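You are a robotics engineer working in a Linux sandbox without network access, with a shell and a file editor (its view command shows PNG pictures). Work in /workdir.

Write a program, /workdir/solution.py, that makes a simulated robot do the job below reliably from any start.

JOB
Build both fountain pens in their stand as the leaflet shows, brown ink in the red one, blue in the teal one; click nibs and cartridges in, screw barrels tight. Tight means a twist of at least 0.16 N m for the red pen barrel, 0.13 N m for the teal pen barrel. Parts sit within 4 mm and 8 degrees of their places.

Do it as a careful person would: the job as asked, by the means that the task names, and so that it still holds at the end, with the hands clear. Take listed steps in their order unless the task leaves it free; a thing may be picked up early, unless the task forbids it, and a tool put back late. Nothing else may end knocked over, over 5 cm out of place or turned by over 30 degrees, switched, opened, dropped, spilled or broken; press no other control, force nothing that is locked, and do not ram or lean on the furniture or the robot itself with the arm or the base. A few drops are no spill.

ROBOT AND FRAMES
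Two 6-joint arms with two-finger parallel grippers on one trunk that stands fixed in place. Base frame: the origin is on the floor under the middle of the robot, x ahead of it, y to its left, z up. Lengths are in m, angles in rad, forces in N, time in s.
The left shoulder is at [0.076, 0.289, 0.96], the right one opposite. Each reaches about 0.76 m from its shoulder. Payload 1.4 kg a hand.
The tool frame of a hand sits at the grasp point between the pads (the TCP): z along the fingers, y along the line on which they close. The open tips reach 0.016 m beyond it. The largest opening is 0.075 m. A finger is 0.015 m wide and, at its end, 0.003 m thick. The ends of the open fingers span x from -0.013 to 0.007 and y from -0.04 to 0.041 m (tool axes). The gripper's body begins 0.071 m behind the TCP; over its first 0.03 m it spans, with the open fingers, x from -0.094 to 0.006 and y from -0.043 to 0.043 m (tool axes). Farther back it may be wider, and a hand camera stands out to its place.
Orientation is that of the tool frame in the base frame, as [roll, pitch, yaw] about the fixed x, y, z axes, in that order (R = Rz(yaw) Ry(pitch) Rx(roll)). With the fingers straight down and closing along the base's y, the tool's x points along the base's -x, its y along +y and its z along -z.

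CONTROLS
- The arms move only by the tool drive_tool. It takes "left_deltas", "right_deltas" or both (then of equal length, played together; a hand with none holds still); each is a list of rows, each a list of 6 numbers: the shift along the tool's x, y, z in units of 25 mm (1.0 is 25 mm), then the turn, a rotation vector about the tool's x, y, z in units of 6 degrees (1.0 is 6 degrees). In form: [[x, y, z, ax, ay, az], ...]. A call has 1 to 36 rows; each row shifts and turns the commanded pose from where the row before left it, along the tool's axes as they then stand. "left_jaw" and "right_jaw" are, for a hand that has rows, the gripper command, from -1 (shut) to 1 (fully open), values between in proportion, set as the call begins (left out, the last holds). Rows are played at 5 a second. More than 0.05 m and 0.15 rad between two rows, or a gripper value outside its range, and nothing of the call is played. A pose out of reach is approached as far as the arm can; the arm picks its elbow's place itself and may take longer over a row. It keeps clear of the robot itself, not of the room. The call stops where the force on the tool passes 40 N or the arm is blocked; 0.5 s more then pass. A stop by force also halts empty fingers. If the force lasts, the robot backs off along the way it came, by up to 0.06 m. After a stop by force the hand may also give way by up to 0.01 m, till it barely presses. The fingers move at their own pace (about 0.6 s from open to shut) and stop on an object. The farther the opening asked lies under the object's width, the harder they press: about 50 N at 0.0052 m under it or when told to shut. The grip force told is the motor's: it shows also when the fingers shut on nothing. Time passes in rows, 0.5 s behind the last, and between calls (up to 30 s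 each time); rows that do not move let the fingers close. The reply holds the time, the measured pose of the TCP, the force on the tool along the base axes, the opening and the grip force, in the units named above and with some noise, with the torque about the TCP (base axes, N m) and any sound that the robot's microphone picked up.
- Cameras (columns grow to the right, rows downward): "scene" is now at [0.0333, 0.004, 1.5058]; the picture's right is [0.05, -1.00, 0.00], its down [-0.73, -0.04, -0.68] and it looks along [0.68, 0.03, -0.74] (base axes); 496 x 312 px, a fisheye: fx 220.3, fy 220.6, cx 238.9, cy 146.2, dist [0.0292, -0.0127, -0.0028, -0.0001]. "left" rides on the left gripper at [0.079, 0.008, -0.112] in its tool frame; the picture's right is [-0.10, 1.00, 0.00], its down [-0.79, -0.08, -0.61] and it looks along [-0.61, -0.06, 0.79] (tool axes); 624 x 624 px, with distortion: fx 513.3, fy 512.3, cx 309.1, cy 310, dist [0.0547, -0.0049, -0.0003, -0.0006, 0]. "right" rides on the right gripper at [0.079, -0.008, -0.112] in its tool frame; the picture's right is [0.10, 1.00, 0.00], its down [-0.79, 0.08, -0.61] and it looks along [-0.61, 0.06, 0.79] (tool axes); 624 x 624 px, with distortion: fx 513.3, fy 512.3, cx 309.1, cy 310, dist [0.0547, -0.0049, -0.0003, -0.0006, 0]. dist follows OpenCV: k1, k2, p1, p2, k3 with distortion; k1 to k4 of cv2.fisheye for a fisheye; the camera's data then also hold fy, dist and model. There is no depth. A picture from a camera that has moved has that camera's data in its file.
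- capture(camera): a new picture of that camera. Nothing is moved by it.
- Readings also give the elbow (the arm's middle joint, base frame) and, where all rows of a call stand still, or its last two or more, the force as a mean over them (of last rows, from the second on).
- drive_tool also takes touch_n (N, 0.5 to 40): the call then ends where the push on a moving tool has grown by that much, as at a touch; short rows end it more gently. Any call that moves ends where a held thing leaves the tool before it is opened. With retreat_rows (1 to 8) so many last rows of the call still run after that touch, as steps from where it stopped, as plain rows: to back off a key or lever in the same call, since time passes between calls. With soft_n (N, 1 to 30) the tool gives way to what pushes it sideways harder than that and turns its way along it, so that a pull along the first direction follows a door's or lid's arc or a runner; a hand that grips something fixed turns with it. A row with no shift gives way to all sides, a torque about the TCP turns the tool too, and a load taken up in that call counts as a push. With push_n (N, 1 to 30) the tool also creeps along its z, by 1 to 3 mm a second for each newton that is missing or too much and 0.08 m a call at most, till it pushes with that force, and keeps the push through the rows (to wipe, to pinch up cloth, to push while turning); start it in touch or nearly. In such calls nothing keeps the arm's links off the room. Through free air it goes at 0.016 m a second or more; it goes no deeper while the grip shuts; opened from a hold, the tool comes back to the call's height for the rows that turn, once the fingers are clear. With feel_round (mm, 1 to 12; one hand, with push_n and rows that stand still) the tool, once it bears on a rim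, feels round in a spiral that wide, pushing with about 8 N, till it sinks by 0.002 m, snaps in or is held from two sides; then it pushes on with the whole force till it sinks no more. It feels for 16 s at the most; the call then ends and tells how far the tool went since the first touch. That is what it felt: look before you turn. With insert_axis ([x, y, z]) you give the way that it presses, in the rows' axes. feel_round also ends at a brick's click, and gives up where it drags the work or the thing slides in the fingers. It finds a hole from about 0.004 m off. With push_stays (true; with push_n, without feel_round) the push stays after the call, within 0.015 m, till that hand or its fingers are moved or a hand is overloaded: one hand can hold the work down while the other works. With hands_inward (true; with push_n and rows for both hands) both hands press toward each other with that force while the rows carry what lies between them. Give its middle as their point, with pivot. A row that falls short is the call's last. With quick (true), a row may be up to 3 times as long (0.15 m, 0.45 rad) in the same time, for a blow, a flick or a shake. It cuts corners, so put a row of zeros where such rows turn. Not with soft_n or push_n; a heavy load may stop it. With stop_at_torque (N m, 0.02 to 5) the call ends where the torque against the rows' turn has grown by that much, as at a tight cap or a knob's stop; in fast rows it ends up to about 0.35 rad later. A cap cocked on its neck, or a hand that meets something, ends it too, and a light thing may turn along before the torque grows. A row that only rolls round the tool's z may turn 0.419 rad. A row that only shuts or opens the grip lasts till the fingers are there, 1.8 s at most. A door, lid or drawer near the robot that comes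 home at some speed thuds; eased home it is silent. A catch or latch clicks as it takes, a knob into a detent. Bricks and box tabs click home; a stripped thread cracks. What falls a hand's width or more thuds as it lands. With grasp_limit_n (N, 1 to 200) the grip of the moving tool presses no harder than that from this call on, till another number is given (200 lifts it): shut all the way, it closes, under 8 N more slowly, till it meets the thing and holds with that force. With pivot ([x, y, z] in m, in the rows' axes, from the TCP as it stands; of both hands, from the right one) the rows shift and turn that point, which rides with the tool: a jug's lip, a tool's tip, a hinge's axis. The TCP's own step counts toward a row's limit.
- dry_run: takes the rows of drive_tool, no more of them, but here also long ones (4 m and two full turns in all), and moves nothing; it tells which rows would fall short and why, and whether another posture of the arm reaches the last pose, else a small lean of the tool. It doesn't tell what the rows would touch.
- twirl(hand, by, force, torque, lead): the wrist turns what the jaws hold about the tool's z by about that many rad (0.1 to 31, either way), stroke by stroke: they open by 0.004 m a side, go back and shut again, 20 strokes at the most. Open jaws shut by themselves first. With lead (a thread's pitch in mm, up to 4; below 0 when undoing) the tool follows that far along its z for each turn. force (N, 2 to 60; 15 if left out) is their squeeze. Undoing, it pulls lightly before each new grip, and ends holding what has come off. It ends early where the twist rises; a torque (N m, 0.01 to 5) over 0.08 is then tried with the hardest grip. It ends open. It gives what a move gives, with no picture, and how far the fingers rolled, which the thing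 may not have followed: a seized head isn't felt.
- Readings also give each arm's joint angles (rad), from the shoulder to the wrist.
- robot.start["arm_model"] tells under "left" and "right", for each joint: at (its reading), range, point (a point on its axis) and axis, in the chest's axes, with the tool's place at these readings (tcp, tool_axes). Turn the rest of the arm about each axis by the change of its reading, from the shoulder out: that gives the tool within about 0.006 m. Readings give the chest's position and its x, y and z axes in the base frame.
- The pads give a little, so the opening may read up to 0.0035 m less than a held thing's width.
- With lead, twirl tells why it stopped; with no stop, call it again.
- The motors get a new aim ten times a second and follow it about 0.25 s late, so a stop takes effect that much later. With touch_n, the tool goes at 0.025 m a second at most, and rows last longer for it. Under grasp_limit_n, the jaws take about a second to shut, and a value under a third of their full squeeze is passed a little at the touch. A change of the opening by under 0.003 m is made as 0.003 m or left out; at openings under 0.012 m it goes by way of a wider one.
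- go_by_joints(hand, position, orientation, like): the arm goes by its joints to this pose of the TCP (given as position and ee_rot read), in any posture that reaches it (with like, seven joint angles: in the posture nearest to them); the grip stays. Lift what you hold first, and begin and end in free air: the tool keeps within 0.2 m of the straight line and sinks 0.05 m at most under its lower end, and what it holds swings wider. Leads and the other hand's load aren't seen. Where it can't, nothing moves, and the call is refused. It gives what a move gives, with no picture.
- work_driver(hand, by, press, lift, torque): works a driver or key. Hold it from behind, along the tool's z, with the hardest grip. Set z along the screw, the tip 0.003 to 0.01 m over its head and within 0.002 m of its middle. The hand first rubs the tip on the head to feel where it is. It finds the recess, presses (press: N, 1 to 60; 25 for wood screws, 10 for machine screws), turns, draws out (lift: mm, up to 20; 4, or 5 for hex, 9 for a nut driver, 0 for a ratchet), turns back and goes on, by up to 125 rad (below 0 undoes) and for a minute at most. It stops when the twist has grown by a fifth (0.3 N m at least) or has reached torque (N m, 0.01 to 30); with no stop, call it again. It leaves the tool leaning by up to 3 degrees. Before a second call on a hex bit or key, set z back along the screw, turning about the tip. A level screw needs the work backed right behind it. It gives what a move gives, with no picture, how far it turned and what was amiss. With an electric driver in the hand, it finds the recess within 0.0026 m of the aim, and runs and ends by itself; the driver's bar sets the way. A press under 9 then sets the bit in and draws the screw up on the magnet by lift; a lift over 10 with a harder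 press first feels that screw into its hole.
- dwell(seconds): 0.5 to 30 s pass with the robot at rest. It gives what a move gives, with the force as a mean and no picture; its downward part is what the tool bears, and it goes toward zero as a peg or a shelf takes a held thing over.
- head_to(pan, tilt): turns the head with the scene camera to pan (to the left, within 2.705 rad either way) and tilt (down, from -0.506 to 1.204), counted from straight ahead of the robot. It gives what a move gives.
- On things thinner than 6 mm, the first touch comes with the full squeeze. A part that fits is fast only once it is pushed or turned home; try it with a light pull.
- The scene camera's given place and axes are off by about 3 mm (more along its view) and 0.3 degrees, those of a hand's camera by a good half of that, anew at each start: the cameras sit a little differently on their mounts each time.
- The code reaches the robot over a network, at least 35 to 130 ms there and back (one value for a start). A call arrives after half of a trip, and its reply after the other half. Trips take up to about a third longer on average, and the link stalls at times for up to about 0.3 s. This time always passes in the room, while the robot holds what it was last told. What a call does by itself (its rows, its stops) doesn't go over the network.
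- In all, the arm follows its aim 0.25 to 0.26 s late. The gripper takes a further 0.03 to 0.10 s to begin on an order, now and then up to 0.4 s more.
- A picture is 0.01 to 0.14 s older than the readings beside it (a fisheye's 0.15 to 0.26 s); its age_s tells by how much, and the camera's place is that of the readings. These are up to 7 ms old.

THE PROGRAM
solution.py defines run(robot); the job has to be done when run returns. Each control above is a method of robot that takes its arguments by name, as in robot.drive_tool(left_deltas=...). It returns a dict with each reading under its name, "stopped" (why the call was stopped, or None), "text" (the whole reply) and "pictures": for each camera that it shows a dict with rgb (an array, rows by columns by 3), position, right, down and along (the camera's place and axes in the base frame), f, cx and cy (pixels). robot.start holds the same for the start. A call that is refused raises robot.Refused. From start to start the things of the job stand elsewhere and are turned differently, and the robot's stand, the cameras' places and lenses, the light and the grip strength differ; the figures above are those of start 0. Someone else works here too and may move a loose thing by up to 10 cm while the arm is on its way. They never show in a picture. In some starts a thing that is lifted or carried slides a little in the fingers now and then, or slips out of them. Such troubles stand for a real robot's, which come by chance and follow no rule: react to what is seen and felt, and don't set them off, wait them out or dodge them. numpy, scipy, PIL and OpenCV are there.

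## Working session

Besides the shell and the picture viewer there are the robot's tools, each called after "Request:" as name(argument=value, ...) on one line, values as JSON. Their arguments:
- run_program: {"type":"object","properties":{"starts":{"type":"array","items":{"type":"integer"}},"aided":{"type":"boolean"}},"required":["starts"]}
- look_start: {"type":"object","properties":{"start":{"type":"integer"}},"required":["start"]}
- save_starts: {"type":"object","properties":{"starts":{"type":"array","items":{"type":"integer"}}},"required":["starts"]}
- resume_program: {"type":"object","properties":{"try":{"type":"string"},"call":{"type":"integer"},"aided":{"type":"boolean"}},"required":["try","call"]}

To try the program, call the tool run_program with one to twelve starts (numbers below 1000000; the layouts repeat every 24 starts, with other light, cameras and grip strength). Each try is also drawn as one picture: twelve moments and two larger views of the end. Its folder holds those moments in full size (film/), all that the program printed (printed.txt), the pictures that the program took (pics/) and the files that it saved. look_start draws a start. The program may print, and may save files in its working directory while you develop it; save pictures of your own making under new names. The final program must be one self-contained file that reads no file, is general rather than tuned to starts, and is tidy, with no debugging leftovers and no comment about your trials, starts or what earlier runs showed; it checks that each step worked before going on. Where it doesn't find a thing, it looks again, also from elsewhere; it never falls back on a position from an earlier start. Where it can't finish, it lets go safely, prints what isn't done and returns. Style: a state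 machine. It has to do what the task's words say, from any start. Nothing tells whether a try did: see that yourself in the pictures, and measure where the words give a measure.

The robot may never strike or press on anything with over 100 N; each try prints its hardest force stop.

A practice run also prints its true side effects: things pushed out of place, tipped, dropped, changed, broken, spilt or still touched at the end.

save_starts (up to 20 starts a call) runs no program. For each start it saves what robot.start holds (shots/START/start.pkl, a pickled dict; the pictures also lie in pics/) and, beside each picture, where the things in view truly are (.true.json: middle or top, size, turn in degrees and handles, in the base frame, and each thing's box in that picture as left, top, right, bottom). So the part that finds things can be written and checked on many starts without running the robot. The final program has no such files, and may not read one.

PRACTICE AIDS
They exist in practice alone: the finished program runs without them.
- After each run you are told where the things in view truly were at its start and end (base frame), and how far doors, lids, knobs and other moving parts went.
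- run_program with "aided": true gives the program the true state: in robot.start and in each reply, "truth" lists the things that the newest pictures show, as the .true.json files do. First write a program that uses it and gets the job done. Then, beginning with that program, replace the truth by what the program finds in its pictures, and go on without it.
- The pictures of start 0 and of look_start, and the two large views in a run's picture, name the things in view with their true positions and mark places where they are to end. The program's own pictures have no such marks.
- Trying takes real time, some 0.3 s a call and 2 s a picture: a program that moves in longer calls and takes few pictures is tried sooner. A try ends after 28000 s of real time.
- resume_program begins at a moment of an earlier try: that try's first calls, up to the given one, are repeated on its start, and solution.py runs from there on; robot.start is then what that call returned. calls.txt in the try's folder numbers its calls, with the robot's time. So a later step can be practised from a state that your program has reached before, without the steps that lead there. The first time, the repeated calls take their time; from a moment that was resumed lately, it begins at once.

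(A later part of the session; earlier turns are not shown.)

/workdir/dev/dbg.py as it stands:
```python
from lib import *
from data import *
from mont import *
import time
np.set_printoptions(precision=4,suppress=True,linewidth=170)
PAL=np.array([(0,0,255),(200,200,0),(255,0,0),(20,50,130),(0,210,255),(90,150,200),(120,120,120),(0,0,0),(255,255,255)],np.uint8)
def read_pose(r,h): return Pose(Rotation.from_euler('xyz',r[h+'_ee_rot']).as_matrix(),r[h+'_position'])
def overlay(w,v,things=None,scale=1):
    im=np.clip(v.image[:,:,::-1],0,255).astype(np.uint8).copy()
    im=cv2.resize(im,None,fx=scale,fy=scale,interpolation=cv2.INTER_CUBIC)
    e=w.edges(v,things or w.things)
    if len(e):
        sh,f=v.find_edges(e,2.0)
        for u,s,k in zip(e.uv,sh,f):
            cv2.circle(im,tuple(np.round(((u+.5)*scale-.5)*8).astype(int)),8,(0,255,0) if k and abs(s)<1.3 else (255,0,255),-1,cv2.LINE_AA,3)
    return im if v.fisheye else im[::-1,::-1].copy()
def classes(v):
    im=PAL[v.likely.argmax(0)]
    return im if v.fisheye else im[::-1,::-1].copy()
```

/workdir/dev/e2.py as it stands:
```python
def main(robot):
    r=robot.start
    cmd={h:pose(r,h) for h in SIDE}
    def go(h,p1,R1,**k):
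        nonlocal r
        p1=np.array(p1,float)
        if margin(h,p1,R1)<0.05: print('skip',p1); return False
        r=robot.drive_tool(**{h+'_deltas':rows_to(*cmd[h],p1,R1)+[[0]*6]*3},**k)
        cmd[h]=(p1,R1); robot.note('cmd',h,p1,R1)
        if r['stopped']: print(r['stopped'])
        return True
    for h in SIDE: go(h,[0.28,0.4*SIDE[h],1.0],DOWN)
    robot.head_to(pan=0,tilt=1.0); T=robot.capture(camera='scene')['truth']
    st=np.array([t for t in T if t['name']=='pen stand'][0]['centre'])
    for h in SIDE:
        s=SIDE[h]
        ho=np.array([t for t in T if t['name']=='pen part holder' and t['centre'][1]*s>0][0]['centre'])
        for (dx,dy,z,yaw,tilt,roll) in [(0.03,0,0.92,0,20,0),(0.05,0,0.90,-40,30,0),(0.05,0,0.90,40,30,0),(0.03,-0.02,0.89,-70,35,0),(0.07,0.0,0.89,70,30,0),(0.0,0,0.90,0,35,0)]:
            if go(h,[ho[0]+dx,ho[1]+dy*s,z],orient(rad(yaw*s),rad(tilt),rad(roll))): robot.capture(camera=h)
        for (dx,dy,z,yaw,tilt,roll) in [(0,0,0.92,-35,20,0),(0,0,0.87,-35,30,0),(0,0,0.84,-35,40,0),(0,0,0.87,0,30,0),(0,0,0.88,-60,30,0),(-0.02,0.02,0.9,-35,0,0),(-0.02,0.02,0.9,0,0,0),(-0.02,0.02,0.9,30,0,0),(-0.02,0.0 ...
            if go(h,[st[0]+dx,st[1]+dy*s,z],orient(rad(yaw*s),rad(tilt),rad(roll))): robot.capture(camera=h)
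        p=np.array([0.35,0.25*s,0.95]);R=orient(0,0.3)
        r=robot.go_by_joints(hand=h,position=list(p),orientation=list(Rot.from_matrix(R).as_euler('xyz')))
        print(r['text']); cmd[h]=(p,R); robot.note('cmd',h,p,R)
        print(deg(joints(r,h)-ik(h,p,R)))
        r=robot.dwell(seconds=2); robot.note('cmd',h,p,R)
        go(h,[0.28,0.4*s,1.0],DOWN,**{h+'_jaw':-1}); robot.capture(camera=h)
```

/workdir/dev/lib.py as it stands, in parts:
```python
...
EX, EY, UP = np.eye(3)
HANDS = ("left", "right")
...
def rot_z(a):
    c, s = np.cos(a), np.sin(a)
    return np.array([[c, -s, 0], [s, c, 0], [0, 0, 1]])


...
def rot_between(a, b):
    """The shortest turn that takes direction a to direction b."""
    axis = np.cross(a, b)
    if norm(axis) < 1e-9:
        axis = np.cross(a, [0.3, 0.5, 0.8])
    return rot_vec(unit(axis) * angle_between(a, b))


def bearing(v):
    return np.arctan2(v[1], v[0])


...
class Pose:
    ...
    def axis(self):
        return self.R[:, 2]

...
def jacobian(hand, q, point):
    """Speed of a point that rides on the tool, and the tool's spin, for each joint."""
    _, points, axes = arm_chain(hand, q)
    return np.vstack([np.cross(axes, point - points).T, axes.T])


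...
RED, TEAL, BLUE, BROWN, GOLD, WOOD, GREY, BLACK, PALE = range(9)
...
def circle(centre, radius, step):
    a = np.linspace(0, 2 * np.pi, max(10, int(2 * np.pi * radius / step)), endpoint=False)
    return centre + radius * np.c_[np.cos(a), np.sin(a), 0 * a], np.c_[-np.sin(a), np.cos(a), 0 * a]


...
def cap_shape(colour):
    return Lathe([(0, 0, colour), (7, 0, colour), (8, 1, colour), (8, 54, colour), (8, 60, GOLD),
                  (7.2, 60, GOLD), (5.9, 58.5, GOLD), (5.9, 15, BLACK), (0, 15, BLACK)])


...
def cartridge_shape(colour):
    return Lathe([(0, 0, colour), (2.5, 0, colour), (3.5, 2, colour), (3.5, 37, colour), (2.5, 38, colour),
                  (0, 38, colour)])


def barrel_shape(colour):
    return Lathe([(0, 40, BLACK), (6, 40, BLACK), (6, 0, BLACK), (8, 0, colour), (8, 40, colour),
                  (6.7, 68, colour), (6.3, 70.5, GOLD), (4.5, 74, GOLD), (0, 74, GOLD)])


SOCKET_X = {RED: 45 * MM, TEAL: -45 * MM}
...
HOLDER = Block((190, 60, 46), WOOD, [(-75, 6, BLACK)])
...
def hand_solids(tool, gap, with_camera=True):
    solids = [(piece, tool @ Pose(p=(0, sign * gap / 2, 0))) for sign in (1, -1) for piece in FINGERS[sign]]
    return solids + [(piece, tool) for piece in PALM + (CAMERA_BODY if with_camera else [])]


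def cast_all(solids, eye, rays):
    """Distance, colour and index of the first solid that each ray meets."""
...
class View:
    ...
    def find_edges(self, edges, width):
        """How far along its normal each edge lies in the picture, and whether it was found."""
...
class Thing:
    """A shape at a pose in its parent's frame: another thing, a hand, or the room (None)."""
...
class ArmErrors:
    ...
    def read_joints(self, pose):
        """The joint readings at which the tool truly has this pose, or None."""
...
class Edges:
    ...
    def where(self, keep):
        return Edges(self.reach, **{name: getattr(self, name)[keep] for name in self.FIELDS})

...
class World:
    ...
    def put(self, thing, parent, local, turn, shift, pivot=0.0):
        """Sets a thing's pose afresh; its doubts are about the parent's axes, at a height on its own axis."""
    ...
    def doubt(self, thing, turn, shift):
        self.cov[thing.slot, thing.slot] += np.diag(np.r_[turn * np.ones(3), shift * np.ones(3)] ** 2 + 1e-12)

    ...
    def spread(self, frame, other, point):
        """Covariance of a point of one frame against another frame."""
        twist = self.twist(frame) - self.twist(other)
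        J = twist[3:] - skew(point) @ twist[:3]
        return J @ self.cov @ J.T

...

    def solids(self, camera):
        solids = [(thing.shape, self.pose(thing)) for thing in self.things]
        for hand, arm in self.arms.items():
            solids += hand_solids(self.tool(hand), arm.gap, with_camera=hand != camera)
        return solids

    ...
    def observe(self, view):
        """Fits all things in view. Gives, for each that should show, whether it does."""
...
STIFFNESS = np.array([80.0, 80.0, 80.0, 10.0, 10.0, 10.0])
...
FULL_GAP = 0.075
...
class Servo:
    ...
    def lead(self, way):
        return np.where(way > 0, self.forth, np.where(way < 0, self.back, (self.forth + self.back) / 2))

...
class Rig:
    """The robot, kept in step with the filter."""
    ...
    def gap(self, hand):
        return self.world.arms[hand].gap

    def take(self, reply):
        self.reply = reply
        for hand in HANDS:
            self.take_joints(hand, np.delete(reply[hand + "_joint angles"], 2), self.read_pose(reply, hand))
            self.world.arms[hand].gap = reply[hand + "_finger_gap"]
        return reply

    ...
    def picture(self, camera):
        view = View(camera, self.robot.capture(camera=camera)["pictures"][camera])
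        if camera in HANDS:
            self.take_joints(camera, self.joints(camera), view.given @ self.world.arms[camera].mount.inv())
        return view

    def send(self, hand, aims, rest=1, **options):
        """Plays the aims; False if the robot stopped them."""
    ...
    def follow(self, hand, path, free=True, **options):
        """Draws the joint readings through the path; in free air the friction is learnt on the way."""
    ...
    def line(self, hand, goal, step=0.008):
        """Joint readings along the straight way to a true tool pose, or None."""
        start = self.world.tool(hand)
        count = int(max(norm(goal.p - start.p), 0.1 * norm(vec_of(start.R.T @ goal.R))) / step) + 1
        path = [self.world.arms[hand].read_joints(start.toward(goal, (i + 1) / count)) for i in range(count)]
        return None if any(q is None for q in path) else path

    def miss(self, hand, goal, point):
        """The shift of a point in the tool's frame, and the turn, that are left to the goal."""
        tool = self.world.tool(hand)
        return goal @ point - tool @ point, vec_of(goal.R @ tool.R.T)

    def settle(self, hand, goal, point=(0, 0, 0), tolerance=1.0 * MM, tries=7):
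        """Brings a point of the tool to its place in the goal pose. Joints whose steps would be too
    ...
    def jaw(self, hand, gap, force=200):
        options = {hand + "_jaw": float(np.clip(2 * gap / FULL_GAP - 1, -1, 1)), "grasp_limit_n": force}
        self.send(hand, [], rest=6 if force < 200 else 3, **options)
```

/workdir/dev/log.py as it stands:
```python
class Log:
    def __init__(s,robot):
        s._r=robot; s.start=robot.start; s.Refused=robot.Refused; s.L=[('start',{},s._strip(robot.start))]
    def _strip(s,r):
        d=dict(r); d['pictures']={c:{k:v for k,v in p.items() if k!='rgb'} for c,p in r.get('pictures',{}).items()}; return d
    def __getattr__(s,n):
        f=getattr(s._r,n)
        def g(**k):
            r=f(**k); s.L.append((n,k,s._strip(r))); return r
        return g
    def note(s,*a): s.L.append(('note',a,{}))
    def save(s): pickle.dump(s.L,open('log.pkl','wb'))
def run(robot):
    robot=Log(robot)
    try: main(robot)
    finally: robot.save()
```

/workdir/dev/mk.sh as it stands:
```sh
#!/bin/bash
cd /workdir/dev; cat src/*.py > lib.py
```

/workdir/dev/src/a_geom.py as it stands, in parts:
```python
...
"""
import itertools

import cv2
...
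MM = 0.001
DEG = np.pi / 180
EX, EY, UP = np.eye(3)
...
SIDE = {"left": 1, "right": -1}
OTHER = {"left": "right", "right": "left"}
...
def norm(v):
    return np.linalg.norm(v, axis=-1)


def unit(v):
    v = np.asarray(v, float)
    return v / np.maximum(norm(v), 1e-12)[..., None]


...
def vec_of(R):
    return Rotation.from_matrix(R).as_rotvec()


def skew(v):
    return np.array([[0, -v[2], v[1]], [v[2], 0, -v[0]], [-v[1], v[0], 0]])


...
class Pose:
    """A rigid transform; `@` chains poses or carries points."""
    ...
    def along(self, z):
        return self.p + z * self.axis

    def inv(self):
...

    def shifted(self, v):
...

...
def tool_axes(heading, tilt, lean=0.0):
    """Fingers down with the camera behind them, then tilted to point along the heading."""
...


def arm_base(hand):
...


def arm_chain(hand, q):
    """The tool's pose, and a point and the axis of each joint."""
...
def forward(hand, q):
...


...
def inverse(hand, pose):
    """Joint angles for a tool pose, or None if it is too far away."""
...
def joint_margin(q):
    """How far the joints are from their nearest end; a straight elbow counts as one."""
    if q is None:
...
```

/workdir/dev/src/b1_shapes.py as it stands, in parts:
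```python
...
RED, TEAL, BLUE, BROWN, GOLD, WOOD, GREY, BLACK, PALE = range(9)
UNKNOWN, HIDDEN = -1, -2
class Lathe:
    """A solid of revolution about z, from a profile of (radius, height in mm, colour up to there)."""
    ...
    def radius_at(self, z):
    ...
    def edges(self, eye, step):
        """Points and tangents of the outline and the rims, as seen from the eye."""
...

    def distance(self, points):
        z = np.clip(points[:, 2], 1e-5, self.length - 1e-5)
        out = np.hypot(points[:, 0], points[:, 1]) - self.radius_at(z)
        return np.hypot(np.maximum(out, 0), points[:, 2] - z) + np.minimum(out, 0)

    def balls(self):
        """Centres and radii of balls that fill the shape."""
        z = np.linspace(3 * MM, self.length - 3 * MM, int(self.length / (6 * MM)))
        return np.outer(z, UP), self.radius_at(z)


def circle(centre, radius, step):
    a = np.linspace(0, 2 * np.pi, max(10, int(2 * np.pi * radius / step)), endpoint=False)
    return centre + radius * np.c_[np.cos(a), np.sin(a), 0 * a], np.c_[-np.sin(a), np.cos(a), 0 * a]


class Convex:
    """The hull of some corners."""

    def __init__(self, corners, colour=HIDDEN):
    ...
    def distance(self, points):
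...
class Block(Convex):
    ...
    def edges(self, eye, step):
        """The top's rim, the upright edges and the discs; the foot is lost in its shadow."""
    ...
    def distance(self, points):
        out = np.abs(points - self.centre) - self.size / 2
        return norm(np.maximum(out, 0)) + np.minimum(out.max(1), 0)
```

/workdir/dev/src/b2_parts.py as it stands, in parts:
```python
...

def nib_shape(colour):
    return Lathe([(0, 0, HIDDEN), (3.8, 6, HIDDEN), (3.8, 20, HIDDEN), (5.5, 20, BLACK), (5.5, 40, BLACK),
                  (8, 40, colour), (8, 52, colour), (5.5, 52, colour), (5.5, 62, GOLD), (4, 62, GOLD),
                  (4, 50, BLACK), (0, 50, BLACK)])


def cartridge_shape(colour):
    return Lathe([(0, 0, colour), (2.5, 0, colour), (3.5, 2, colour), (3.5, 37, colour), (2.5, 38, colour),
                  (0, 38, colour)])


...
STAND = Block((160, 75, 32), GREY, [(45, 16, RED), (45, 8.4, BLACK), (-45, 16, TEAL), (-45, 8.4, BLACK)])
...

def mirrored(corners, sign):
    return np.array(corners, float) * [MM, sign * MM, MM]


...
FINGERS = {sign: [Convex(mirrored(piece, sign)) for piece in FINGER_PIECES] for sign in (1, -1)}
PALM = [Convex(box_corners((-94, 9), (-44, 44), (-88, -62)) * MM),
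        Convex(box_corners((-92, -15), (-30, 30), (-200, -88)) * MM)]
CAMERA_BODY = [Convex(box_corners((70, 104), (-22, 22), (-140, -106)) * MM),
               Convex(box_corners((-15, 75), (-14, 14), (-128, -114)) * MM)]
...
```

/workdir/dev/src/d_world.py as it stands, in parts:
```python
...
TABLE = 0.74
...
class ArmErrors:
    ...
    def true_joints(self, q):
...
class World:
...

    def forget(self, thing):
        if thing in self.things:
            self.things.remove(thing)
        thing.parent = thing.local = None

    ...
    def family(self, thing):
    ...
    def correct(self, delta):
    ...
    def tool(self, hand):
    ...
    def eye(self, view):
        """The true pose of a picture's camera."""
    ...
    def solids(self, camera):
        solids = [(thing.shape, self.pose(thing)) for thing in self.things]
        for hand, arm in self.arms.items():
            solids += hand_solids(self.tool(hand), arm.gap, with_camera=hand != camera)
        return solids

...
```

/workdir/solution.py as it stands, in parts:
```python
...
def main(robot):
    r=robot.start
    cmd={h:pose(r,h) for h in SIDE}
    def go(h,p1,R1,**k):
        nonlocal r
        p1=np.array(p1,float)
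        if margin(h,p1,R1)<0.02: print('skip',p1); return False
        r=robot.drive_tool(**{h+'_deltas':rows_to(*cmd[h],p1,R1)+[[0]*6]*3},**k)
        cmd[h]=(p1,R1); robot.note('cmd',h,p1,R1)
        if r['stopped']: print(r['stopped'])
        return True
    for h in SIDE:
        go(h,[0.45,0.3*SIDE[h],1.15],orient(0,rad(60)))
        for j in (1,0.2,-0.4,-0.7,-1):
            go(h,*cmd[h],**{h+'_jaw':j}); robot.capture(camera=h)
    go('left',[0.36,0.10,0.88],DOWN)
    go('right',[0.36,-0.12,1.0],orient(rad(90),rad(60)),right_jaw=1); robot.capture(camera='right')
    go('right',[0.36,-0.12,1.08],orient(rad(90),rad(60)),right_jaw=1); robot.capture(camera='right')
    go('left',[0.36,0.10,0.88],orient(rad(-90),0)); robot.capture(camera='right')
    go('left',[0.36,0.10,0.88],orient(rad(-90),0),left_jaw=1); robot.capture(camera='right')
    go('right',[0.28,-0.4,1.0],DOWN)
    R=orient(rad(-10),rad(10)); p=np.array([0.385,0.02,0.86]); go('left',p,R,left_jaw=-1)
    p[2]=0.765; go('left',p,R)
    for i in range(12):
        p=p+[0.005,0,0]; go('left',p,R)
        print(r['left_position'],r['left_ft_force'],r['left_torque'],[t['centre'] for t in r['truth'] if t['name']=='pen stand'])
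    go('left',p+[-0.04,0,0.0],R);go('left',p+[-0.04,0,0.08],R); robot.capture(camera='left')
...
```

View /workdir/dev/m.png

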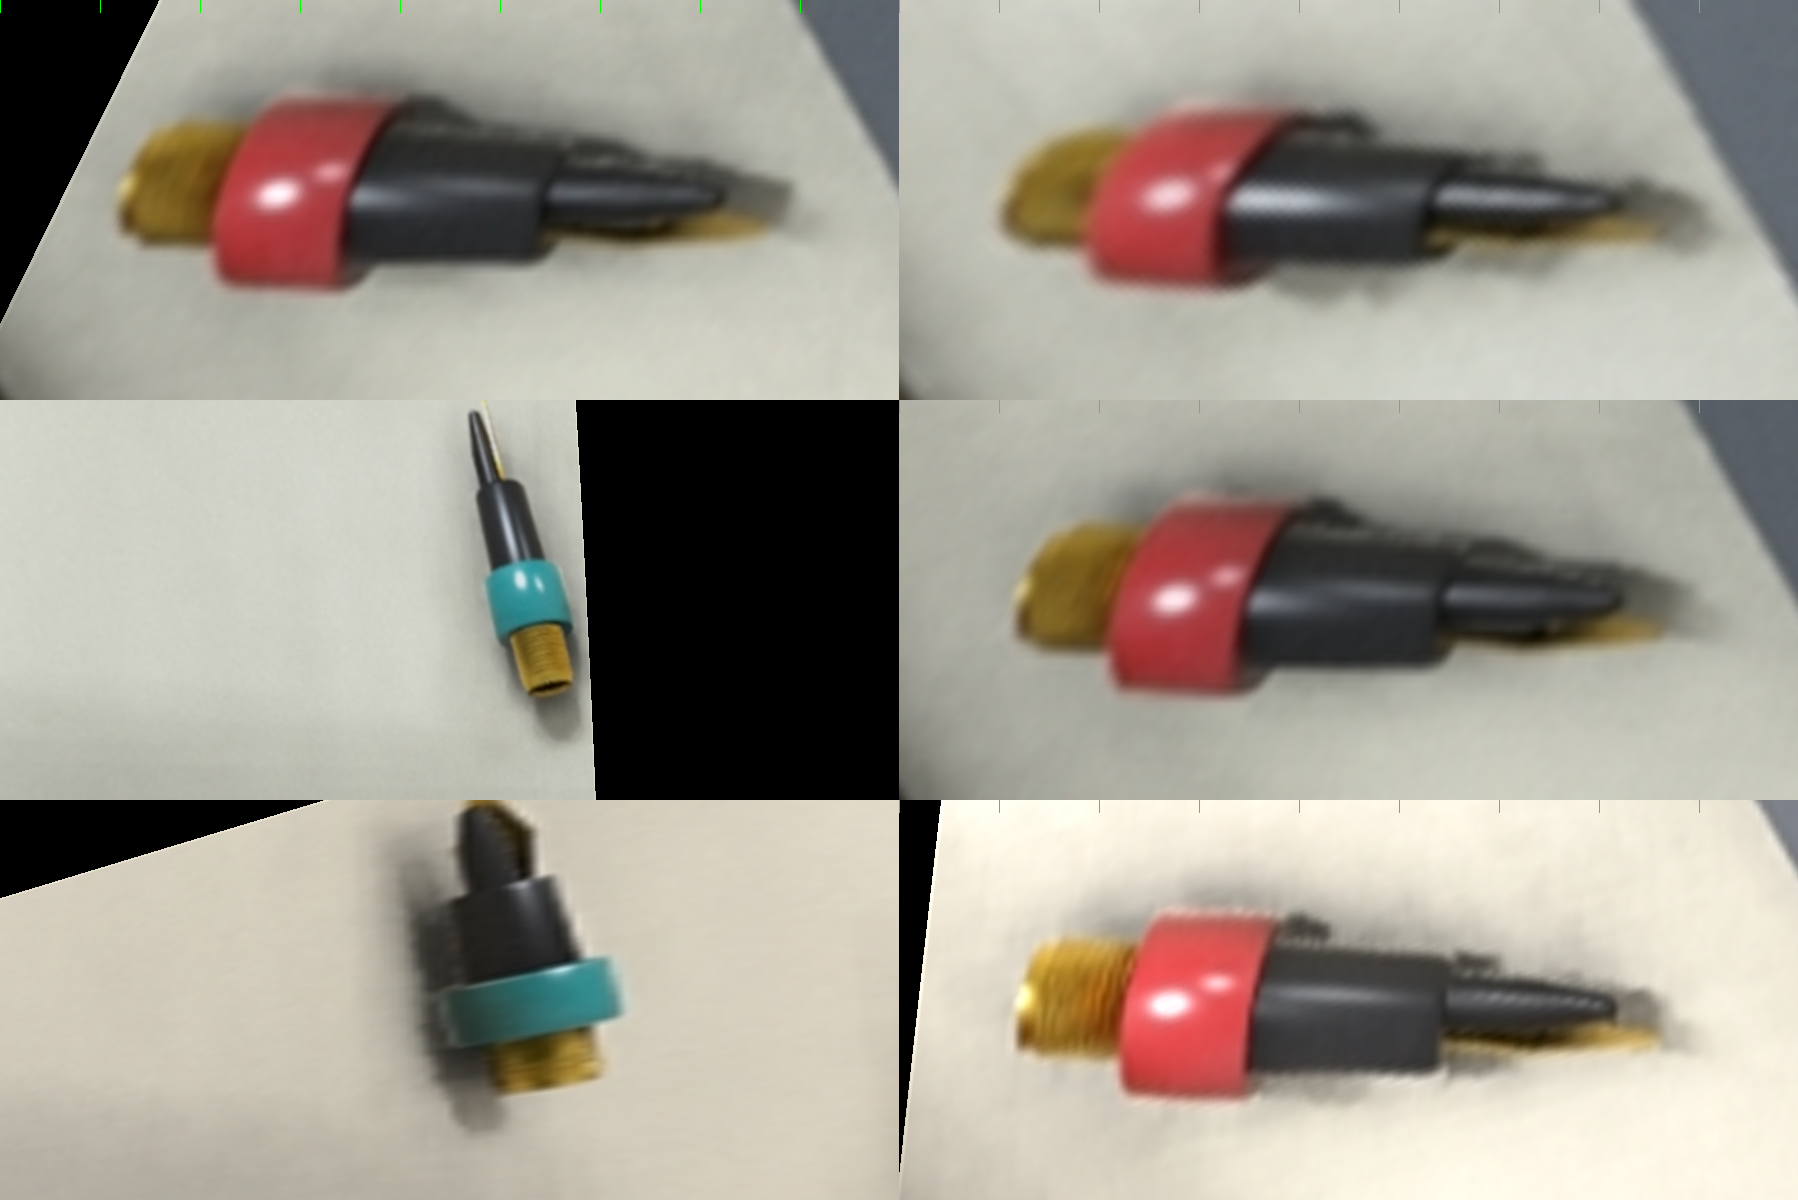

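```bash
cd /workdir/dev; python3 - <<'E'
s=open('src/b2_parts.py').read()
old=s[s.index("def nib_shape"):s.index("def cartridge_shape")]
new='''def nib_shape(colour):
    return Lathe([(0, 0, HIDDEN), (3, 6, HIDDEN), (3.6, 21, HIDDEN), (4.8, 21, BLACK), (5.6, 39, BLACK),
                  (8, 39, colour), (8, 52, colour), (5.3, 52, colour), (5.3, 62, GOLD), (4, 62, GOLD),
                  (4, 50, BLACK), (0, 50, BLACK)])


'''
s=s.replace(old,new)
s=s.replace('''def mirrored(''','''LEAFLET = Convex([(x * MM, y * MM, z * MM) for y in (-210, 210)
                  for x, z in ((-97, 0), (-97, 4), (54, 265), (97, 0))])


def mirrored(''')
open('src/b2_parts.py','w').write(s)

s=open('src/b1_shapes.py').read()
s=s.replace('''    def distance(self, points):
        return (points @ self.normals.T + self.offsets).max(1)
''','''    def distance(self, points):
        return (points @ self.normals.T + self.offsets).max(-1)

    def wire(self, step):
        """Points along the hull's edges."""
        faces = np.abs(self.corners @ self.normals.T + self.offsets) < 1e-6
        points = [self.corners]
        for i, j in itertools.combinations(range(len(faces)), 2):
            if (faces[i] & faces[j]).sum() >= 2:
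                count = int(norm(self.corners[i] - self.corners[j]) / step) + 2
                points.append(np.linspace(self.corners[i], self.corners[j], count)[1:-1])
        return np.vstack(points)

    @functools.cache
    def balls(self):
        points = self.wire(0.012 if self.bound < 0.15 else 0.025)
        points = points[points[:, 2] > 0.02]
        return points, np.zeros(len(points))
''')
s=s.replace('''        return norm(np.maximum(out, 0)) + np.minimum(out.max(1), 0)''','''        return norm(np.maximum(out, 0)) + np.minimum(out.max(-1), 0)''')
s=s.replace('''        z = np.clip(points[:, 2], 1e-5, self.length - 1e-5)
        out = np.hypot(points[:, 0], points[:, 1]) - self.radius_at(z)
        return np.hypot(np.maximum(out, 0), points[:, 2] - z) + np.minimum(out, 0)

    def balls(self):''','''        z = np.clip(points[..., 2], 1e-5, self.length - 1e-5)
        out = np.hypot(points[..., 0], points[..., 1]) - self.radius_at(z)
        return np.hypot(np.maximum(out, 0), points[..., 2] - z) + np.minimum(out, 0)

    @functools.cache
    def balls(self):''')
open('src/b1_shapes.py','w').write(s)
s=open('src/a_geom.py').read()
s=s.replace("import itertools\n","import functools\nimport itertools\n")
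open('src/a_geom.py','w').write(s)

s=open('src/d_world.py').read()
s=s.replace('''    def forget(self, thing):''','''    def hand_over(self, thing, parent, pivot=None):
        """Gives a thing another parent, keeping its pose and what is known about it."""
        pose, frame = self.pose(thing), self.pose(parent)
        twist = self.twist(thing) - self.twist(parent)
        if pivot is not None:
            thing.pivot = pivot * UP
        change = np.eye(len(self.cov))
        change[thing.slot] = np.vstack([frame.R.T @ twist[:3],
                                        frame.R.T @ (twist[3:] - skew(pose @ thing.pivot) @ twist[:3])])
        self.cov = change @ self.cov @ change.T + 1e-14 * np.eye(len(self.cov))
        thing.parent, thing.local = parent, frame.inv() @ pose

    def constrain(self, thing, height, direction, value, sigma):
        """Tells the filter where a point of a thing's axis lies along a direction of its parent."""
        point = thing.local.along(height)
        h = np.zeros(len(self.cov))
        h[thing.slot] = np.r_[np.cross(point - thing.local @ thing.pivot, direction), direction]
        gain = self.cov @ h / (h @ self.cov @ h + sigma ** 2)
        self.cov = self.cov - np.outer(gain, h @ self.cov)
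        self.correct(gain * (value - point @ direction))

    def forget(self, thing):''')
s=s.replace('''        solids = [(thing.shape, self.pose(thing)) for thing in self.things]
''','''        solids = [(thing.shape, self.pose(thing)) for thing in self.things] + self.scenery
''')
open('src/d_world.py','w').write(s)
E
cat > src/f_plan.py <<'E'
# ---------------------------------------------------------------------------------------------
# Keeping clear
# ---------------------------------------------------------------------------------------------

FINGER_WIRE = np.unique(np.vstack([piece.wire(0.02) for piece in FINGERS[1]]).round(5), axis=0)
BODY_WIRE = np.vstack([piece.wire(0.04) for piece in PALM + CAMERA_BODY])
HAND_BALLS = np.array([(0, 0, -5, 22), (-12, 0, -30, 35), (-15, 0, -68, 52), (-65, 0, -68, 52),
                       (-48, 0, -120, 44), (30, 0, -121, 22), (87, 0, -123, 32)]) * MM
LEVER_DOUBT = 0.035


def arm_balls(hand, q):
    """Balls around the forearm and the wrist."""
    _, points, axes = arm_chain(hand, q)
    forearm = np.linspace(points[2], points[3], 6)
    motor = points[4] + np.outer([0, 0.04, 0.07], SIDE[hand] * axes[4])
    return np.vstack([forearm, motor]), np.r_[np.full(6, 0.045), np.full(3, 0.036)]


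class Room:
    """What one hand has to keep clear of. Its fingers and its load may touch the things in `touching`."""

    def __init__(self, world, hand, touching=(), without_other_arm=False):
        self.world, self.hand = world, hand
        carried = [thing for part in world.things if part.parent == hand for thing in world.family(part)]
        self.load = [(thing.shape, world.tool(hand).inv() @ world.pose(thing)) for thing in carried]
        self.solids = [(thing.shape, world.pose(thing), thing in touching)
                       for thing in world.things if thing not in carried]
        self.solids += [(shape, pose, False) for shape, pose in world.scenery]
        balls = [(pose @ shape.balls()[0], shape.balls()[1], np.full(len(shape.balls()[1]), touch))
                 for shape, pose, touch in self.solids]
        self.other = (np.zeros((0, 3)), np.zeros(0))
        if not without_other_arm:
            other = world.arms[OTHER[hand]]
            centres, radii = arm_balls(other.hand, other.true_joints(other.q))
            self.other = (np.vstack([centres, world.tool(other.hand) @ HAND_BALLS[:, :3]]),
                          np.r_[radii, HAND_BALLS[:, 3]] + 0.008)
        balls.append((*self.other, np.zeros(len(self.other[1]), bool)))
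        self.centres, self.radii, self.touch = (np.concatenate(column) for column in zip(*balls))

    def clearance(self, tools, gap, load=None, most=0.06):
        """The least room around the hand at each pose, less an allowance far from the fingertips."""
        R, p = np.array([tool.R for tool in tools]), np.array([tool.p for tool in tools])
        fingers = FINGER_WIRE + [0, gap / 2, 0]
        own = np.vstack([fingers, fingers * [1, -1, 1], BODY_WIRE])
        room = self.outside(own @ R.transpose(0, 2, 1) + p[:, None], LEVER_DOUBT * norm(own), False)

        middle = p + R @ [0, 0, -0.09]
        near = norm(self.centres - np.clip(self.centres, middle.min(0), middle.max(0))) < 0.15 + most + self.radii
        if near.any():
            local = (self.centres[near] - p[:, None]) @ R
            size = self.radii[near] + LEVER_DOUBT * norm(local)
            for piece in PALM + CAMERA_BODY:
                room = np.minimum(room, (piece.distance(local) - size).min(1))
            local[..., 1] = np.abs(local[..., 1]) - gap / 2
            for piece in FINGERS[1]:
                room = np.minimum(room, (piece.distance(local) - size + self.touch[near]).min(1))

        for shape, pose in self.load if load is None else load:
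            centres = (pose @ shape.balls()[0]) @ R.transpose(0, 2, 1) + p[:, None]
            room = np.minimum(room, self.outside(centres, shape.balls()[1], True))
        return np.minimum(room, most)

    def outside(self, points, radii, is_load):
        """For each set of balls, how far it is from the table, the big things and, for a load, the parts."""
        room = points[..., 2] - TABLE
        for shape, pose, touch in self.solids:
            if not touch if is_load else isinstance(shape, Convex):
                room = np.minimum(room, shape.distance(pose.inv() @ points))
        return (room - radii).min(1)

    def arm_clearance(self, q):
        """The room around the forearm and the wrist, for true joint angles."""
        centres, radii = arm_balls(self.hand, q)
        room = self.outside(centres[None], radii, False)[0]
        if len(self.other[1]):
            room = min(room, (norm(centres[:, None] - self.other[0]) - radii[:, None] - self.other[1]).min())
        return room

    def path_clearance(self, path, gap):
        """The room at each of these joint readings."""
        true = [self.world.arms[self.hand].true_joints(q) for q in path]
        return np.minimum(self.clearance([forward(self.hand, q) for q in true], gap),
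                          [self.arm_clearance(q) for q in true])


def joint_line(start, end, step=0.05):
    count = int(np.abs((end - start) * [1, 1, 1, 0.6, 0.6, 0.4]).sum() / step) + 1
    return list(np.linspace(start, end, count + 1)[1:])


def plan_route(room, goal, gap, margin=0.02):
    """Joint readings that lead to the goal readings with room to spare, or None."""
    world, hand = room.world, room.hand
    start = world.arms[hand].q
    ends = [forward(hand, start), forward(hand, goal)]
    end_room = room.path_clearance([start, goal], gap)

    def free(a, b):
        path = joint_line(a, b, 0.035)
        tools = [forward(hand, q) for q in path]
        allowed = margin
        for end, given in zip(ends, end_room):
            away = np.array([norm(tool.p - end.p) + 0.1 * norm(vec_of(tool.R.T @ end.R)) for tool in tools])
            allowed = np.minimum(allowed, given - MM + 0.15 * away)
        return (room.path_clearance(path, gap) >= allowed).all()

    def raised(end, height):
        return inverse(hand, end.shifted(height * UP + 0.4 * height * unit(arm_base(hand) - end.p) * [1, 1, 0]))

    def detours():
        yield []
        for height in (0.03, 0.06, 0.1, 0.15):
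            a, b = (raised(end, height) for end in ends)
            yield from ([a], [b], [a, b])
        for _ in range(60):
            a, b = (inverse(hand, end.shifted(world.random.uniform([-0.08, -0.08, 0], [0.03, 0.08, 0.15])))
                    for end in ends)
            yield [a, b]
            yield [a, parked(hand), b]

    for vias in detours():
        corners = [start] + vias + [goal]
        legs = list(zip(corners, corners[1:]))
        if all(joint_margin(q) > 0.03 for q in vias) and all(free(a, b) for a, b in legs):
            return [q for a, b in legs for q in joint_line(a, b, 0.09)]
    return None


def parked(hand):
    return inverse(hand, Pose(tool_axes(0, 10 * DEG), [0.27, 0.42 * SIDE[hand], 1.0]))
E
./mk.sh; python3 -c "
from dbg import *
print(len(FINGER_WIRE),len(BODY_WIRE),len(STAND.balls()[0]),len(LEAFLET.balls()[0]), parked('left'), arm_balls('left',parked('left')), forward('left',parked('left')).p)
print(arm_balls('right',parked('right')))
"; python3 --version
```

```text
64 76 46 62 [-0.491  -0.1067  1.8302  1.2638  1.4888 -0.4846] (array([[0.0528, 0.2962, 1.2225],
       [0.0972, 0.3199, 1.2269],
       [0.1415, 0.3436, 1.2313],
       [0.1858, 0.3673, 1.2357],
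       [0.2301, 0.3909, 1.2401],
       [0.2744, 0.4146, 1.2445],
       [0.2845, 0.42  , 1.1714],
       [0.3193, 0.4386, 1.1776],
       [0.3455, 0.4526, 1.1822]]), array([0.045, 0.045, 0.045, 0.045, 0.045, 0.045, 0.036, 0.036, 0.036])) [0.27 0.42 1.  ]
(array([[ 0.0528, -0.2962,  1.2225],
       [ 0.0972, -0.3199,  1.2269],
       [ 0.1415, -0.3436,  1.2313],
       [ 0.1858, -0.3673,  1.2357],
       [ 0.2301, -0.3909,  1.2401],
       [ 0.2744, -0.4146,  1.2445],
       [ 0.2845, -0.42  ,  1.1714],
       [ 0.3193, -0.4386,  1.1776],
       [ 0.3455, -0.4526,  1.1822]]), array([0.045, 0.045, 0.045, 0.045, 0.045, 0.045, 0.036, 0.036, 0.036]))
Python 3.13.15
```

```bash
cd /workdir/dev; cat >> src/f_plan.py <<'E'


def rate_poses(room, options, gap, load=None, need=3 * MM):
    """Scores lists of true tool poses by their worst joint margin and room: 0 is just fit, 1 is ample."""
    arm = room.world.arms[room.hand]
    scores = np.full(len(options), -np.inf)
    for i, tools in enumerate(options):
        if all(joint_margin(inverse(room.hand, tool)) > 0 for tool in tools):
            scores[i] = (min(joint_margin(arm.read_joints(tool)) for tool in tools) - 0.07) / 0.16
    fit = np.flatnonzero(scores > 0)
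    if len(fit):
        clear = room.clearance([tool for i in fit for tool in options[i]], gap, load, most=0.03)
        scores[fit] = np.minimum(scores[fit], (clear.reshape(len(fit), -1).min(1) - need) / (10 * MM))
    for i in np.flatnonzero(scores > 0):
        scores[i] = min(scores[i], room.arm_clearance(inverse(room.hand, options[i][0])) / 0.02)
    return np.where(scores > 0, np.minimum(scores, 1) + 0.05 * np.minimum(scores, 2), -np.inf)


def viewpoints(world, hand, targets, merit, distances=(0.2, 0.25, 0.32), margin=0.02):
    """Tool poses from which the hand's camera sees the target points, the best first.
    `merit` rates the camera's line of sight."""
    middle = np.mean(targets, axis=0)
    mount = world.arms[hand].mount
    sight = mount.R @ unit([0, -0.22, 1])
    tools, scores = [], []
    for heading, tilt, distance in itertools.product(range(-135, 136, 15), (-10, 5, 20, 35, 48), distances):
        R = tool_axes(heading * DEG, tilt * DEG)
        tools.append(Pose(R, middle - R @ (mount.p + distance * sight)))
        scores.append(merit(R @ sight) - 4 * distance)
    scores = scores + 0.5 * rate_poses(Room(world, hand), [[tool] for tool in tools], FULL_GAP, need=margin)
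    solids = world.solids(hand, without=hand)
    for i in np.argsort(-scores)[:40]:
        eye = tools[i] @ mount.p
        depth = cast_all(solids, eye, unit(targets - eye))[0]
        scores[i] += 10 - 3 * np.mean(depth < norm(targets - eye) - 0.02)
    return [tools[i] for i in np.argsort(-scores)[:40] if np.isfinite(scores[i])]
E
python3 - <<'E'
s=open('src/d_world.py').read()
s=s.replace('''    def solids(self, camera):''','''    def solids(self, camera, without=None):''')
s=s.replace('''            solids += hand_solids(self.tool(hand), arm.gap, with_camera=hand != camera)''','''            if hand != without:
                solids += hand_solids(self.tool(hand), arm.gap, with_camera=hand != camera)''')
open('src/d_world.py','w').write(s)
s=open('src/e_rig.py').read()
s+='''
    def travel(self, hand, goal, margin=0.02):
        """Goes round everything to a true tool pose, or to joint readings; False if there is no way."""
        q = self.world.arms[hand].read_joints(goal) if isinstance(goal, Pose) else goal
        route = None if q is None else plan_route(Room(self.world, hand), q, self.gap(hand), margin)
        return route is not None and self.follow(hand, route)

    def slide(self, hand, goal, **options):
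        path = self.line(hand, goal)
        return path is not None and self.follow(hand, path, **options)

    def load_lead(self, hand, q, point, force, torque=(0, 0, 0)):
        """How far the aims must lead for the tool to bear on a point of it with a force and a torque."""
        true = self.world.arms[hand].true_joints(q)
        return jacobian(hand, true, forward(hand, true) @ point).T @ np.r_[force, torque] / STIFFNESS
'''
open('src/e_rig.py','w').write(s)
E
cat > x0.py <<'E'
import pickle,time
np.set_printoptions(precision=3,suppress=True,linewidth=170)
class X:
    def __init__(s,robot):
        s.robot=robot; s.rig=Rig(robot); s.w=s.rig.world; s.n=0; s.P={}; s.truth={}; s.dump=[]
        s.tr(robot.start)
    def tr(s,r):
        for t in r.get('truth',[]):
            n=t['name']+(('L' if t['centre'][1]>0.02 else 'R') if 'holder' in t['name'] else '')
            s.truth[n]=t
    def setup(s):
        rig,w=s.rig,s.w
        for h in HANDS: rig.travel(h,parked(h))
        rig.take(s.robot.head_to(pan=0,tilt=1.0)); s.tr(s.robot.capture(camera='scene'))
        def pose(n,extra=0): t=s.truth[n]; return Pose(rot_z((t['yaw']+extra)*DEG),t['centre'][:2]+[TABLE])
        s.stand=Thing('stand',STAND); w.put(s.stand,None,pose('pen stand',180),[0,0,0.3*DEG],[.3*MM,.3*MM,0])
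        w.scenery.append((LEAFLET,pose('pen leaflet',90)))
        for c,ink,n in((RED,BLUE,'L'),(TEAL,BROWN,'R')):
            ho=Thing('holder'+n,HOLDER); w.put(ho,None,pose('pen part holder'+n),[0,0,0.3*DEG],[.3*MM,.3*MM,0]); s.P[ho.name]=ho
            for k,col,sh,x,z in(('ink',ink,cartridge_shape(ink),-25,34),('cap',c,cap_shape(c),25,24),('barrel',c,barrel_shape(c),75,46)):
                t=s.P[k,col]=Thing(k+str(col),sh,col); w.put(t,ho,Pose(p=[x*MM,0,z*MM]),[.5*DEG,.5*DEG,0],[.4*MM,.4*MM,.3*MM],pivot=0.01)
    def look(s,h,tag=''):
        w=s.w; v=s.rig.picture(h); s.tr(s.robot.L[-1][2]); T0=w.tool(h); seen=w.observe(v); T1=w.tool(h); s.n+=1
        print(' look',s.n,h,tag,'d',((T1.p-T0.p)/MM).round(1),(vec_of(T1.R@T0.R.T)/DEG).round(2),' '.join('%s:%.2f'%(k.name,k.share) for k in seen))
        im=np.clip(v.image[:,:,::-1],0,255).astype(np.uint8).copy(); e=w.edges(v,w.things)
        if len(e):
            sh,f=v.find_edges(e,2.0)
            for u,d,k in zip(e.uv,sh,f): cv2.circle(im,tuple(np.round(u*8).astype(int)),6,(0,255,0) if k and abs(d)<1.3 else (255,0,255),-1,cv2.LINE_AA,3)
        im=im[::-1,::-1].copy(); cv2.putText(im,'%d %s'%(s.n,tag),(5,25),0,0.8,(0,255,255),2); cv2.imwrite('o%03d.jpg'%s.n,im)
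        s.dump.append((s.n,h,tag,w.eye(v).R,w.eye(v).p,[(k.name,w.pose(k).R,w.pose(k).p) for k in w.things],{a:(w.tool(a).R,w.tool(a).p) for a in HANDS}))
        pickle.dump(s.dump,open('dump.pkl','wb'))
        s.view=v
        return seen
    def say(s,h,tag,goal=None,point=(0,0,0)):
        r=s.rig.reply; s.tr(r); m=''
        if goal is not None:
            a,b=s.rig.miss(h,goal,point); m='miss %s %s'%((a/MM).round(1),(b/DEG).round(1))
        snd=[l for l in r['text'].split('\n') if 'sound' in l or 'hear' in l]
        print(tag,'call',len([1 for l in s.robot.L if l[0] not in('note','start')]),m,'F',r[h+'_ft_force'],r[h+'_torque'],'gap',r[h+'_finger_gap'],r[h+'_grasp_force'],snd or '')
    def best(s,h,poses_of,gap,touching=(),load=None,need=3*MM,spins=range(-180,180,10)):
        sc=rate_poses(Room(s.w,h,touching,without_other_arm=True),[poses_of(a*DEG) for a in spins],gap,load,need)
        out=np.array([np.cos(bearing(poses_of(a*DEG)[0].R[:,0]*-1)-bearing(poses_of(0)[0].p-arm_base(h))) for a in spins])
        i=np.argmax(sc+0.1*out); print('best spin',spins[i],sc[i]); return spins[i]*DEG
    def pick(s,h,part,height,tilt,lift,force=200):
        rig,w=s.rig,s.w; d=2*part.shape.radius; gap=d+18*MM
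        def at(spin): return w.pose(part)@Pose(tool_axes(spin,tilt),height*UP)
        def back(T,k): return T@Pose(p=[0,0,-k])
        spin=s.best(h,lambda a:[at(a),back(at(a),0.02),back(at(a),0.05),at(a).shifted(lift*UP)],gap,[part])
        rig.jaw(h,gap)
        print(rig.travel(h,back(at(spin),0.07))); s.say(h,'far',back(at(spin),0.07)); s.look(h,'far')
        rig.slide(h,back(at(spin),0.028)); s.say(h,'near',back(at(spin),0.028)); s.look(h,'near')
        print(rig.settle(h,back(at(spin),0.028),tolerance=1.5*MM)); s.say(h,'near',back(at(spin),0.028))
        rig.slide(h,at(spin)); s.say(h,'at',at(spin)); s.look(h,'at')
        print(rig.settle(h,at(spin))); s.say(h,'at',at(spin))
        rig.jaw(h,0,force); s.say(h,'shut',at(spin))
        start=at(spin)
        w.hand_over(part,h,height); w.doubt(part,np.array([3,2,2])*DEG,np.array([1,3,1])*MM)
        for k in (-0.01,0.01): w.constrain(part,height+k,EY,0,0.2*MM)
        goal=start.shifted(lift*UP)
        for i in range(4):
            rig.slide(h,start.shifted(lift*UP*(i+1)/4),free=False); s.say(h,'lift',start.shifted(lift*UP*(i+1)/4))
        w.doubt(part,np.array([0.1,1,0.1])*DEG,np.array([1,0.1,1])*MM)
        s.look(h,'held'); print('in hand',part.local.along(height)/MM,part.local.axis,np.degrees(np.arctan2(-part.local.axis[0],-part.local.axis[2])))
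    def tool_for(s,h,part,target,heading):
        ax=part.local.axis; R=rot_between(rot_z(0)@tool_axes(heading,np.arctan2(-ax[0],-ax[2]))@ax,target.axis)@tool_axes(heading,np.arctan2(-ax[0],-ax[2]))
        return Pose(R,target.p-R@part.local.p)
    def align(s,h,part,seat,entry,touching):
        rig,w=s.rig,s.w; o=OTHER[h]
        def at(hd,up): return s.tool_for(h,part,seat().shifted(up*UP),hd)
        hd=s.best(h,lambda a:[at(a,0),at(a,entry+0.02)],rig.gap(h)+8*MM,touching)
        print(rig.travel(h,at(hd,entry+0.02))); s.say(h,'over',at(hd,entry+0.02)); s.look(h,'over')
        tip=seat().along(entry); own=unit((tip-w.tool(h)@w.arms[h].mount.p)*[1,1,0])
        V=viewpoints(w,o,np.array([tip,tip+0.02*UP,tip+0.04*UP]),lambda r:1.5*norm(np.cross(r,unit(np.cross(own,UP))*0+own))*(1-0.5*r[2]**2)-2*max(0,0.3+r[2]))
        rig.jaw(o,FULL_GAP)
        for v in V[:5]:
            if rig.travel(o,v): break
        s.look(o,'side')
        for up in(0.008,0.003):
            rig.slide(h,at(hd,entry+up)); s.say(h,'slid',at(hd,entry+up),part.local.p); s.look(h,'al'); s.look(o,'al')
            print(rig.settle(h,at(hd,entry+up),part.local.p,0.5*MM)); s.say(h,'settled',at(hd,entry+up),part.local.p)
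        s.look(h,'al'); s.look(o,'al'); s.say(h,'seen',at(hd,entry+up),part.local.p)
        print('in hand',part.local.along(0.047)/MM,part.local.axis,np.sqrt(np.diag(w.spread(part,s.stand,tip)))/MM)
        print(rig.settle(h,at(hd,entry+up),part.local.p,0.5*MM)); s.say(h,'settled',at(hd,entry+up),part.local.p)
        return lambda up:at(hd,up)
    def press(s,h,goal,point,forces,name):
        rig=s.rig; sv=rig.servos[h]; arm=s.w.arms[h]
        q=arm.read_joints(goal); way=np.sign(q-arm.read_joints(goal.shifted(0.005*UP)))
        for F in forces:
            rig.send(h,[q+sv.lead(way)*(F>0)+rig.load_lead(h,q,point,-F*UP)],rest=2); s.say(h,'press %g'%F,goal,point); print('   ',s.truth.get(name))
E
cat > x1.py <<'E'
def main(robot):
    x=X(robot); x.setup(); rig,w=x.rig,x.w
    for h,c,name in(('left',RED,'red desk pen cap'),('right',TEAL,'teal desk pen cap')):
        cap=x.P['cap',c]
        x.pick(h,cap,47*MM,30*DEG,0.04)
        at=x.align(h,cap,lambda:w.pose(x.stand)@Pose(p=[SOCKET_X[c],0,10*MM]),22*MM,[x.stand])
        for up in(19,16,12,8,4,0,-4):
            rig.slide(h,at(up*MM),free=False); x.say(h,'down %d'%up,at(up*MM),cap.local.p)
        x.look(OTHER[h],'in'); print(x.truth[name])
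        goal=at(0); x.press(h,goal,cap.local.p,(3,6,10,15,20,25),name); x.look(OTHER[h],'pressed'); x.press(h,goal,cap.local.p,(12,0),name)
        rig.jaw(h,0.034); x.say(h,'open',goal)
        w.hand_over(cap,x.stand,0.01); w.doubt(cap,2*DEG,2*MM)
        rig.slide(h,w.tool(h)@Pose(p=[0,0,-0.05])); x.look(h,'after'); x.look(OTHER[h],'after'); print(cap.local.p/MM,cap.local.axis,x.truth[name])
        for a in HANDS: rig.travel(a,parked(a))
E
cat > bx.sh <<'E'
#!/bin/bash
cd /workdir/dev; ./mk.sh; cat lib.py x0.py "$@" log.py > ../solution.py; python3 -m py_compile ../solution.py; rm -rf ../__pycache__
E
chmod +x bx.sh; ./bx.sh x1.py
```

```text
(no output)
```

Request:
run_program(starts=[21], aided=true)

```text
start 21: the program ran to its end; ended at 219 s after 159 calls; force stops 0; side effects: none; picture: runs/009_start21/film.png
truly, at the start (base frame, m): pen stand middle [0.444, 0.015, 0.756], turned -98.0 degrees; teal desk pen cap middle [0.442, -0.204, 0.794], turned -2.0 degrees; red nib section middle [0.424, -0.118, 0.748], turned 139.0 degrees; brown ink cartridge middle [0.392, -0.203, 0.793], turned -2.0 degrees; red pen barrel middle [0.523, 0.227, 0.823], turned -2.0 degrees; blue ink cartridge middle [0.423, 0.231, 0.793], turned -2.0 degrees; teal pen barrel middle [0.492, -0.206, 0.823], turned -2.0 degrees; pen part holder middle [0.417, -0.203, 0.772], turned -2.0 degrees; pen part holder middle [0.448, 0.23, 0.772], turned -2.0 degrees; pen leaflet middle [0.647, -0.041, 0.873], turned -96.0 degrees
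truly, at the end (base frame, m): pen stand middle [0.444, 0.015, 0.756], turned -98.0 degrees; red desk pen cap middle [0.451, 0.059, 0.778], turned -12.0 degrees; teal desk pen cap middle [0.438, -0.03, 0.778], turned 21.0 degrees; red nib section middle [0.424, -0.118, 0.748], turned 139.0 degrees; brown ink cartridge middle [0.392, -0.203, 0.793], turned -2.0 degrees; red pen barrel middle [0.523, 0.227, 0.823], turned -2.0 degrees; teal nib section middle [0.34, 0.083, 0.748], turned -169.0 degrees; teal pen barrel middle [0.492, -0.206, 0.823], turned -2.0 degrees; pen part holder middle [0.448, 0.23, 0.772], turned -2.0 degrees; pen part holder middle [0.417, -0.203, 0.772], turned -2.0 degrees
op_z': [0.748, 0.808]}
press 6 call 145 miss [-0.3  1.   1.7] [ 0.3  0.1 -0.2] F [-0.4, 0.4, 10.5] [-0.02, 0.06, -0.08] gap 0.0146 50.2 
    {'name': 'teal desk pen cap', 'centre': [0.438, -0.03, 0.778], 'size': [0.016, 0.016, 0.06], 'yaw': 21.0, 'tilt': 1, 'foot_top_z': [0.748, 0.808]}
press 10 call 146 miss [0.1 1.7 2.2] [ 0.5  0.1 -0.3] F [-0.8, -0.5, 13.9] [-0.07, 0.02, -0.04] gap 0.0146 50.3 
    {'name': 'teal desk pen cap', 'centre': [0.438, -0.03, 0.778], 'size': [0.016, 0.016, 0.06], 'yaw': 21.0, 'tilt': 1, 'foot_top_z': [0.748, 0.808]}
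press 15 call 147 miss [0.7 2.8 2.9] [ 0.7 -0.  -0.2] F [-0.6, -0.9, 18.7] [-0.1, -0.07, -0.01] gap 0.0146 49.7 
    {'name': 'teal desk pen cap', 'centre': [0.438, -0.03, 0.778], 'size': [0.016, 0.016, 0.06], 'yaw': 21.0, 'tilt': 1, 'foot_top_z': [0.748, 0.808]}
press 20 call 148 miss [4.2 5.8 5.3] [ 1.2 -0.5 -0.3] F [-0.2, -0.4, 23.3] [-0.08, -0.09, -0.07] gap 0.0146 49.9 
    {'name': 'teal desk pen cap', 'centre': [0.438, -0.03, 0.778], 'size': [0.016, 0.016, 0.06], 'yaw': 21.0, 'tilt': 0, 'foot_top_z': [0.748, 0.808]}
press 25 call 149 miss [ 6.6  7.9 10. ] [ 1.8 -1.1 -0.2] F [1.3, 0.7, 25.9] [-0.09, -0.21, -0.04] gap 0.0146 50.1 
    {'name': 'teal desk pen cap', 'centre': [0.438, -0.03, 0.778], 'size': [0.016, 0.016, 0.06], 'yaw': 21.0, 'tilt': 0, 'foot_top_z': [0.748, 0.808]}
 look 30 left pressed d [-0.1 -0.  -0. ] [-0.01  0.01 -0.04] stand:0.71 cap0:0.65 holderR:0.68 ink3:0.79
press 12 call 151 miss [-0.3  1.9  2.1] [ 0.5  0.2 -0.2] F [-0.1, 0.2, 16.6] [-0.09, -0.07, -0.04] gap 0.0146 50.0 
    {'name': 'teal desk pen cap', 'centre': [0.438, -0.03, 0.778], 'size': [0.016, 0.016, 0.06], 'yaw': 21.0, 'tilt': 0, 'foot_top_z': [0.748, 0.808]}
press 0 call 152 miss [-1.2 -1.   0.2] [-0.2  0.3 -0.2] F [0.5, -0.1, 0.6] [-0.01, -0.04, 0.0] gap 0.0146 49.5 
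    {'name': 'teal desk pen cap', 'centre': [0.438, -0.03, 0.778], 'size': [0.016, 0.016, 0.06], 'yaw': 21.0, 'tilt': 0, 'foot_top_z': [0.748, 0.808]}
open call 153 miss [-0.9 -0.9  0.2] [-0.2  0.3 -0.2] F [1.1, 0.5, 1.0] [-0.03, -0.02, 0.01] gap 0.0336 0.0 
 look 31 right after d [ 0.4  0.9 -1.3] [-0.02 -0.09  0.01] stand:0.91 cap1:0.90 cap0:0.63
 look 32 left after d [ 0.   0.2 -0.1] [0.02 0.03 0.02] stand:0.84 cap0:0.69 barrel1:0.95 cap1:0.79 holderR:0.72 ink3:0.79
[-45.221  -0.005   8.198] [ 0.007 -0.004  1.   ] {'name': 'teal desk pen cap', 'centre': [0.438, -0.03, 0.778], 'size': [0.016, 0.016, 0.06], 'yaw': 21.0, 'tilt': 0, 'foot_top_z': [0.748, 0.808]}
```

```bash
ls /workdir/runs
```

```text
002_start1
004_start0
005_start0
006_start21
007_start21
008_start21
009_start21
```

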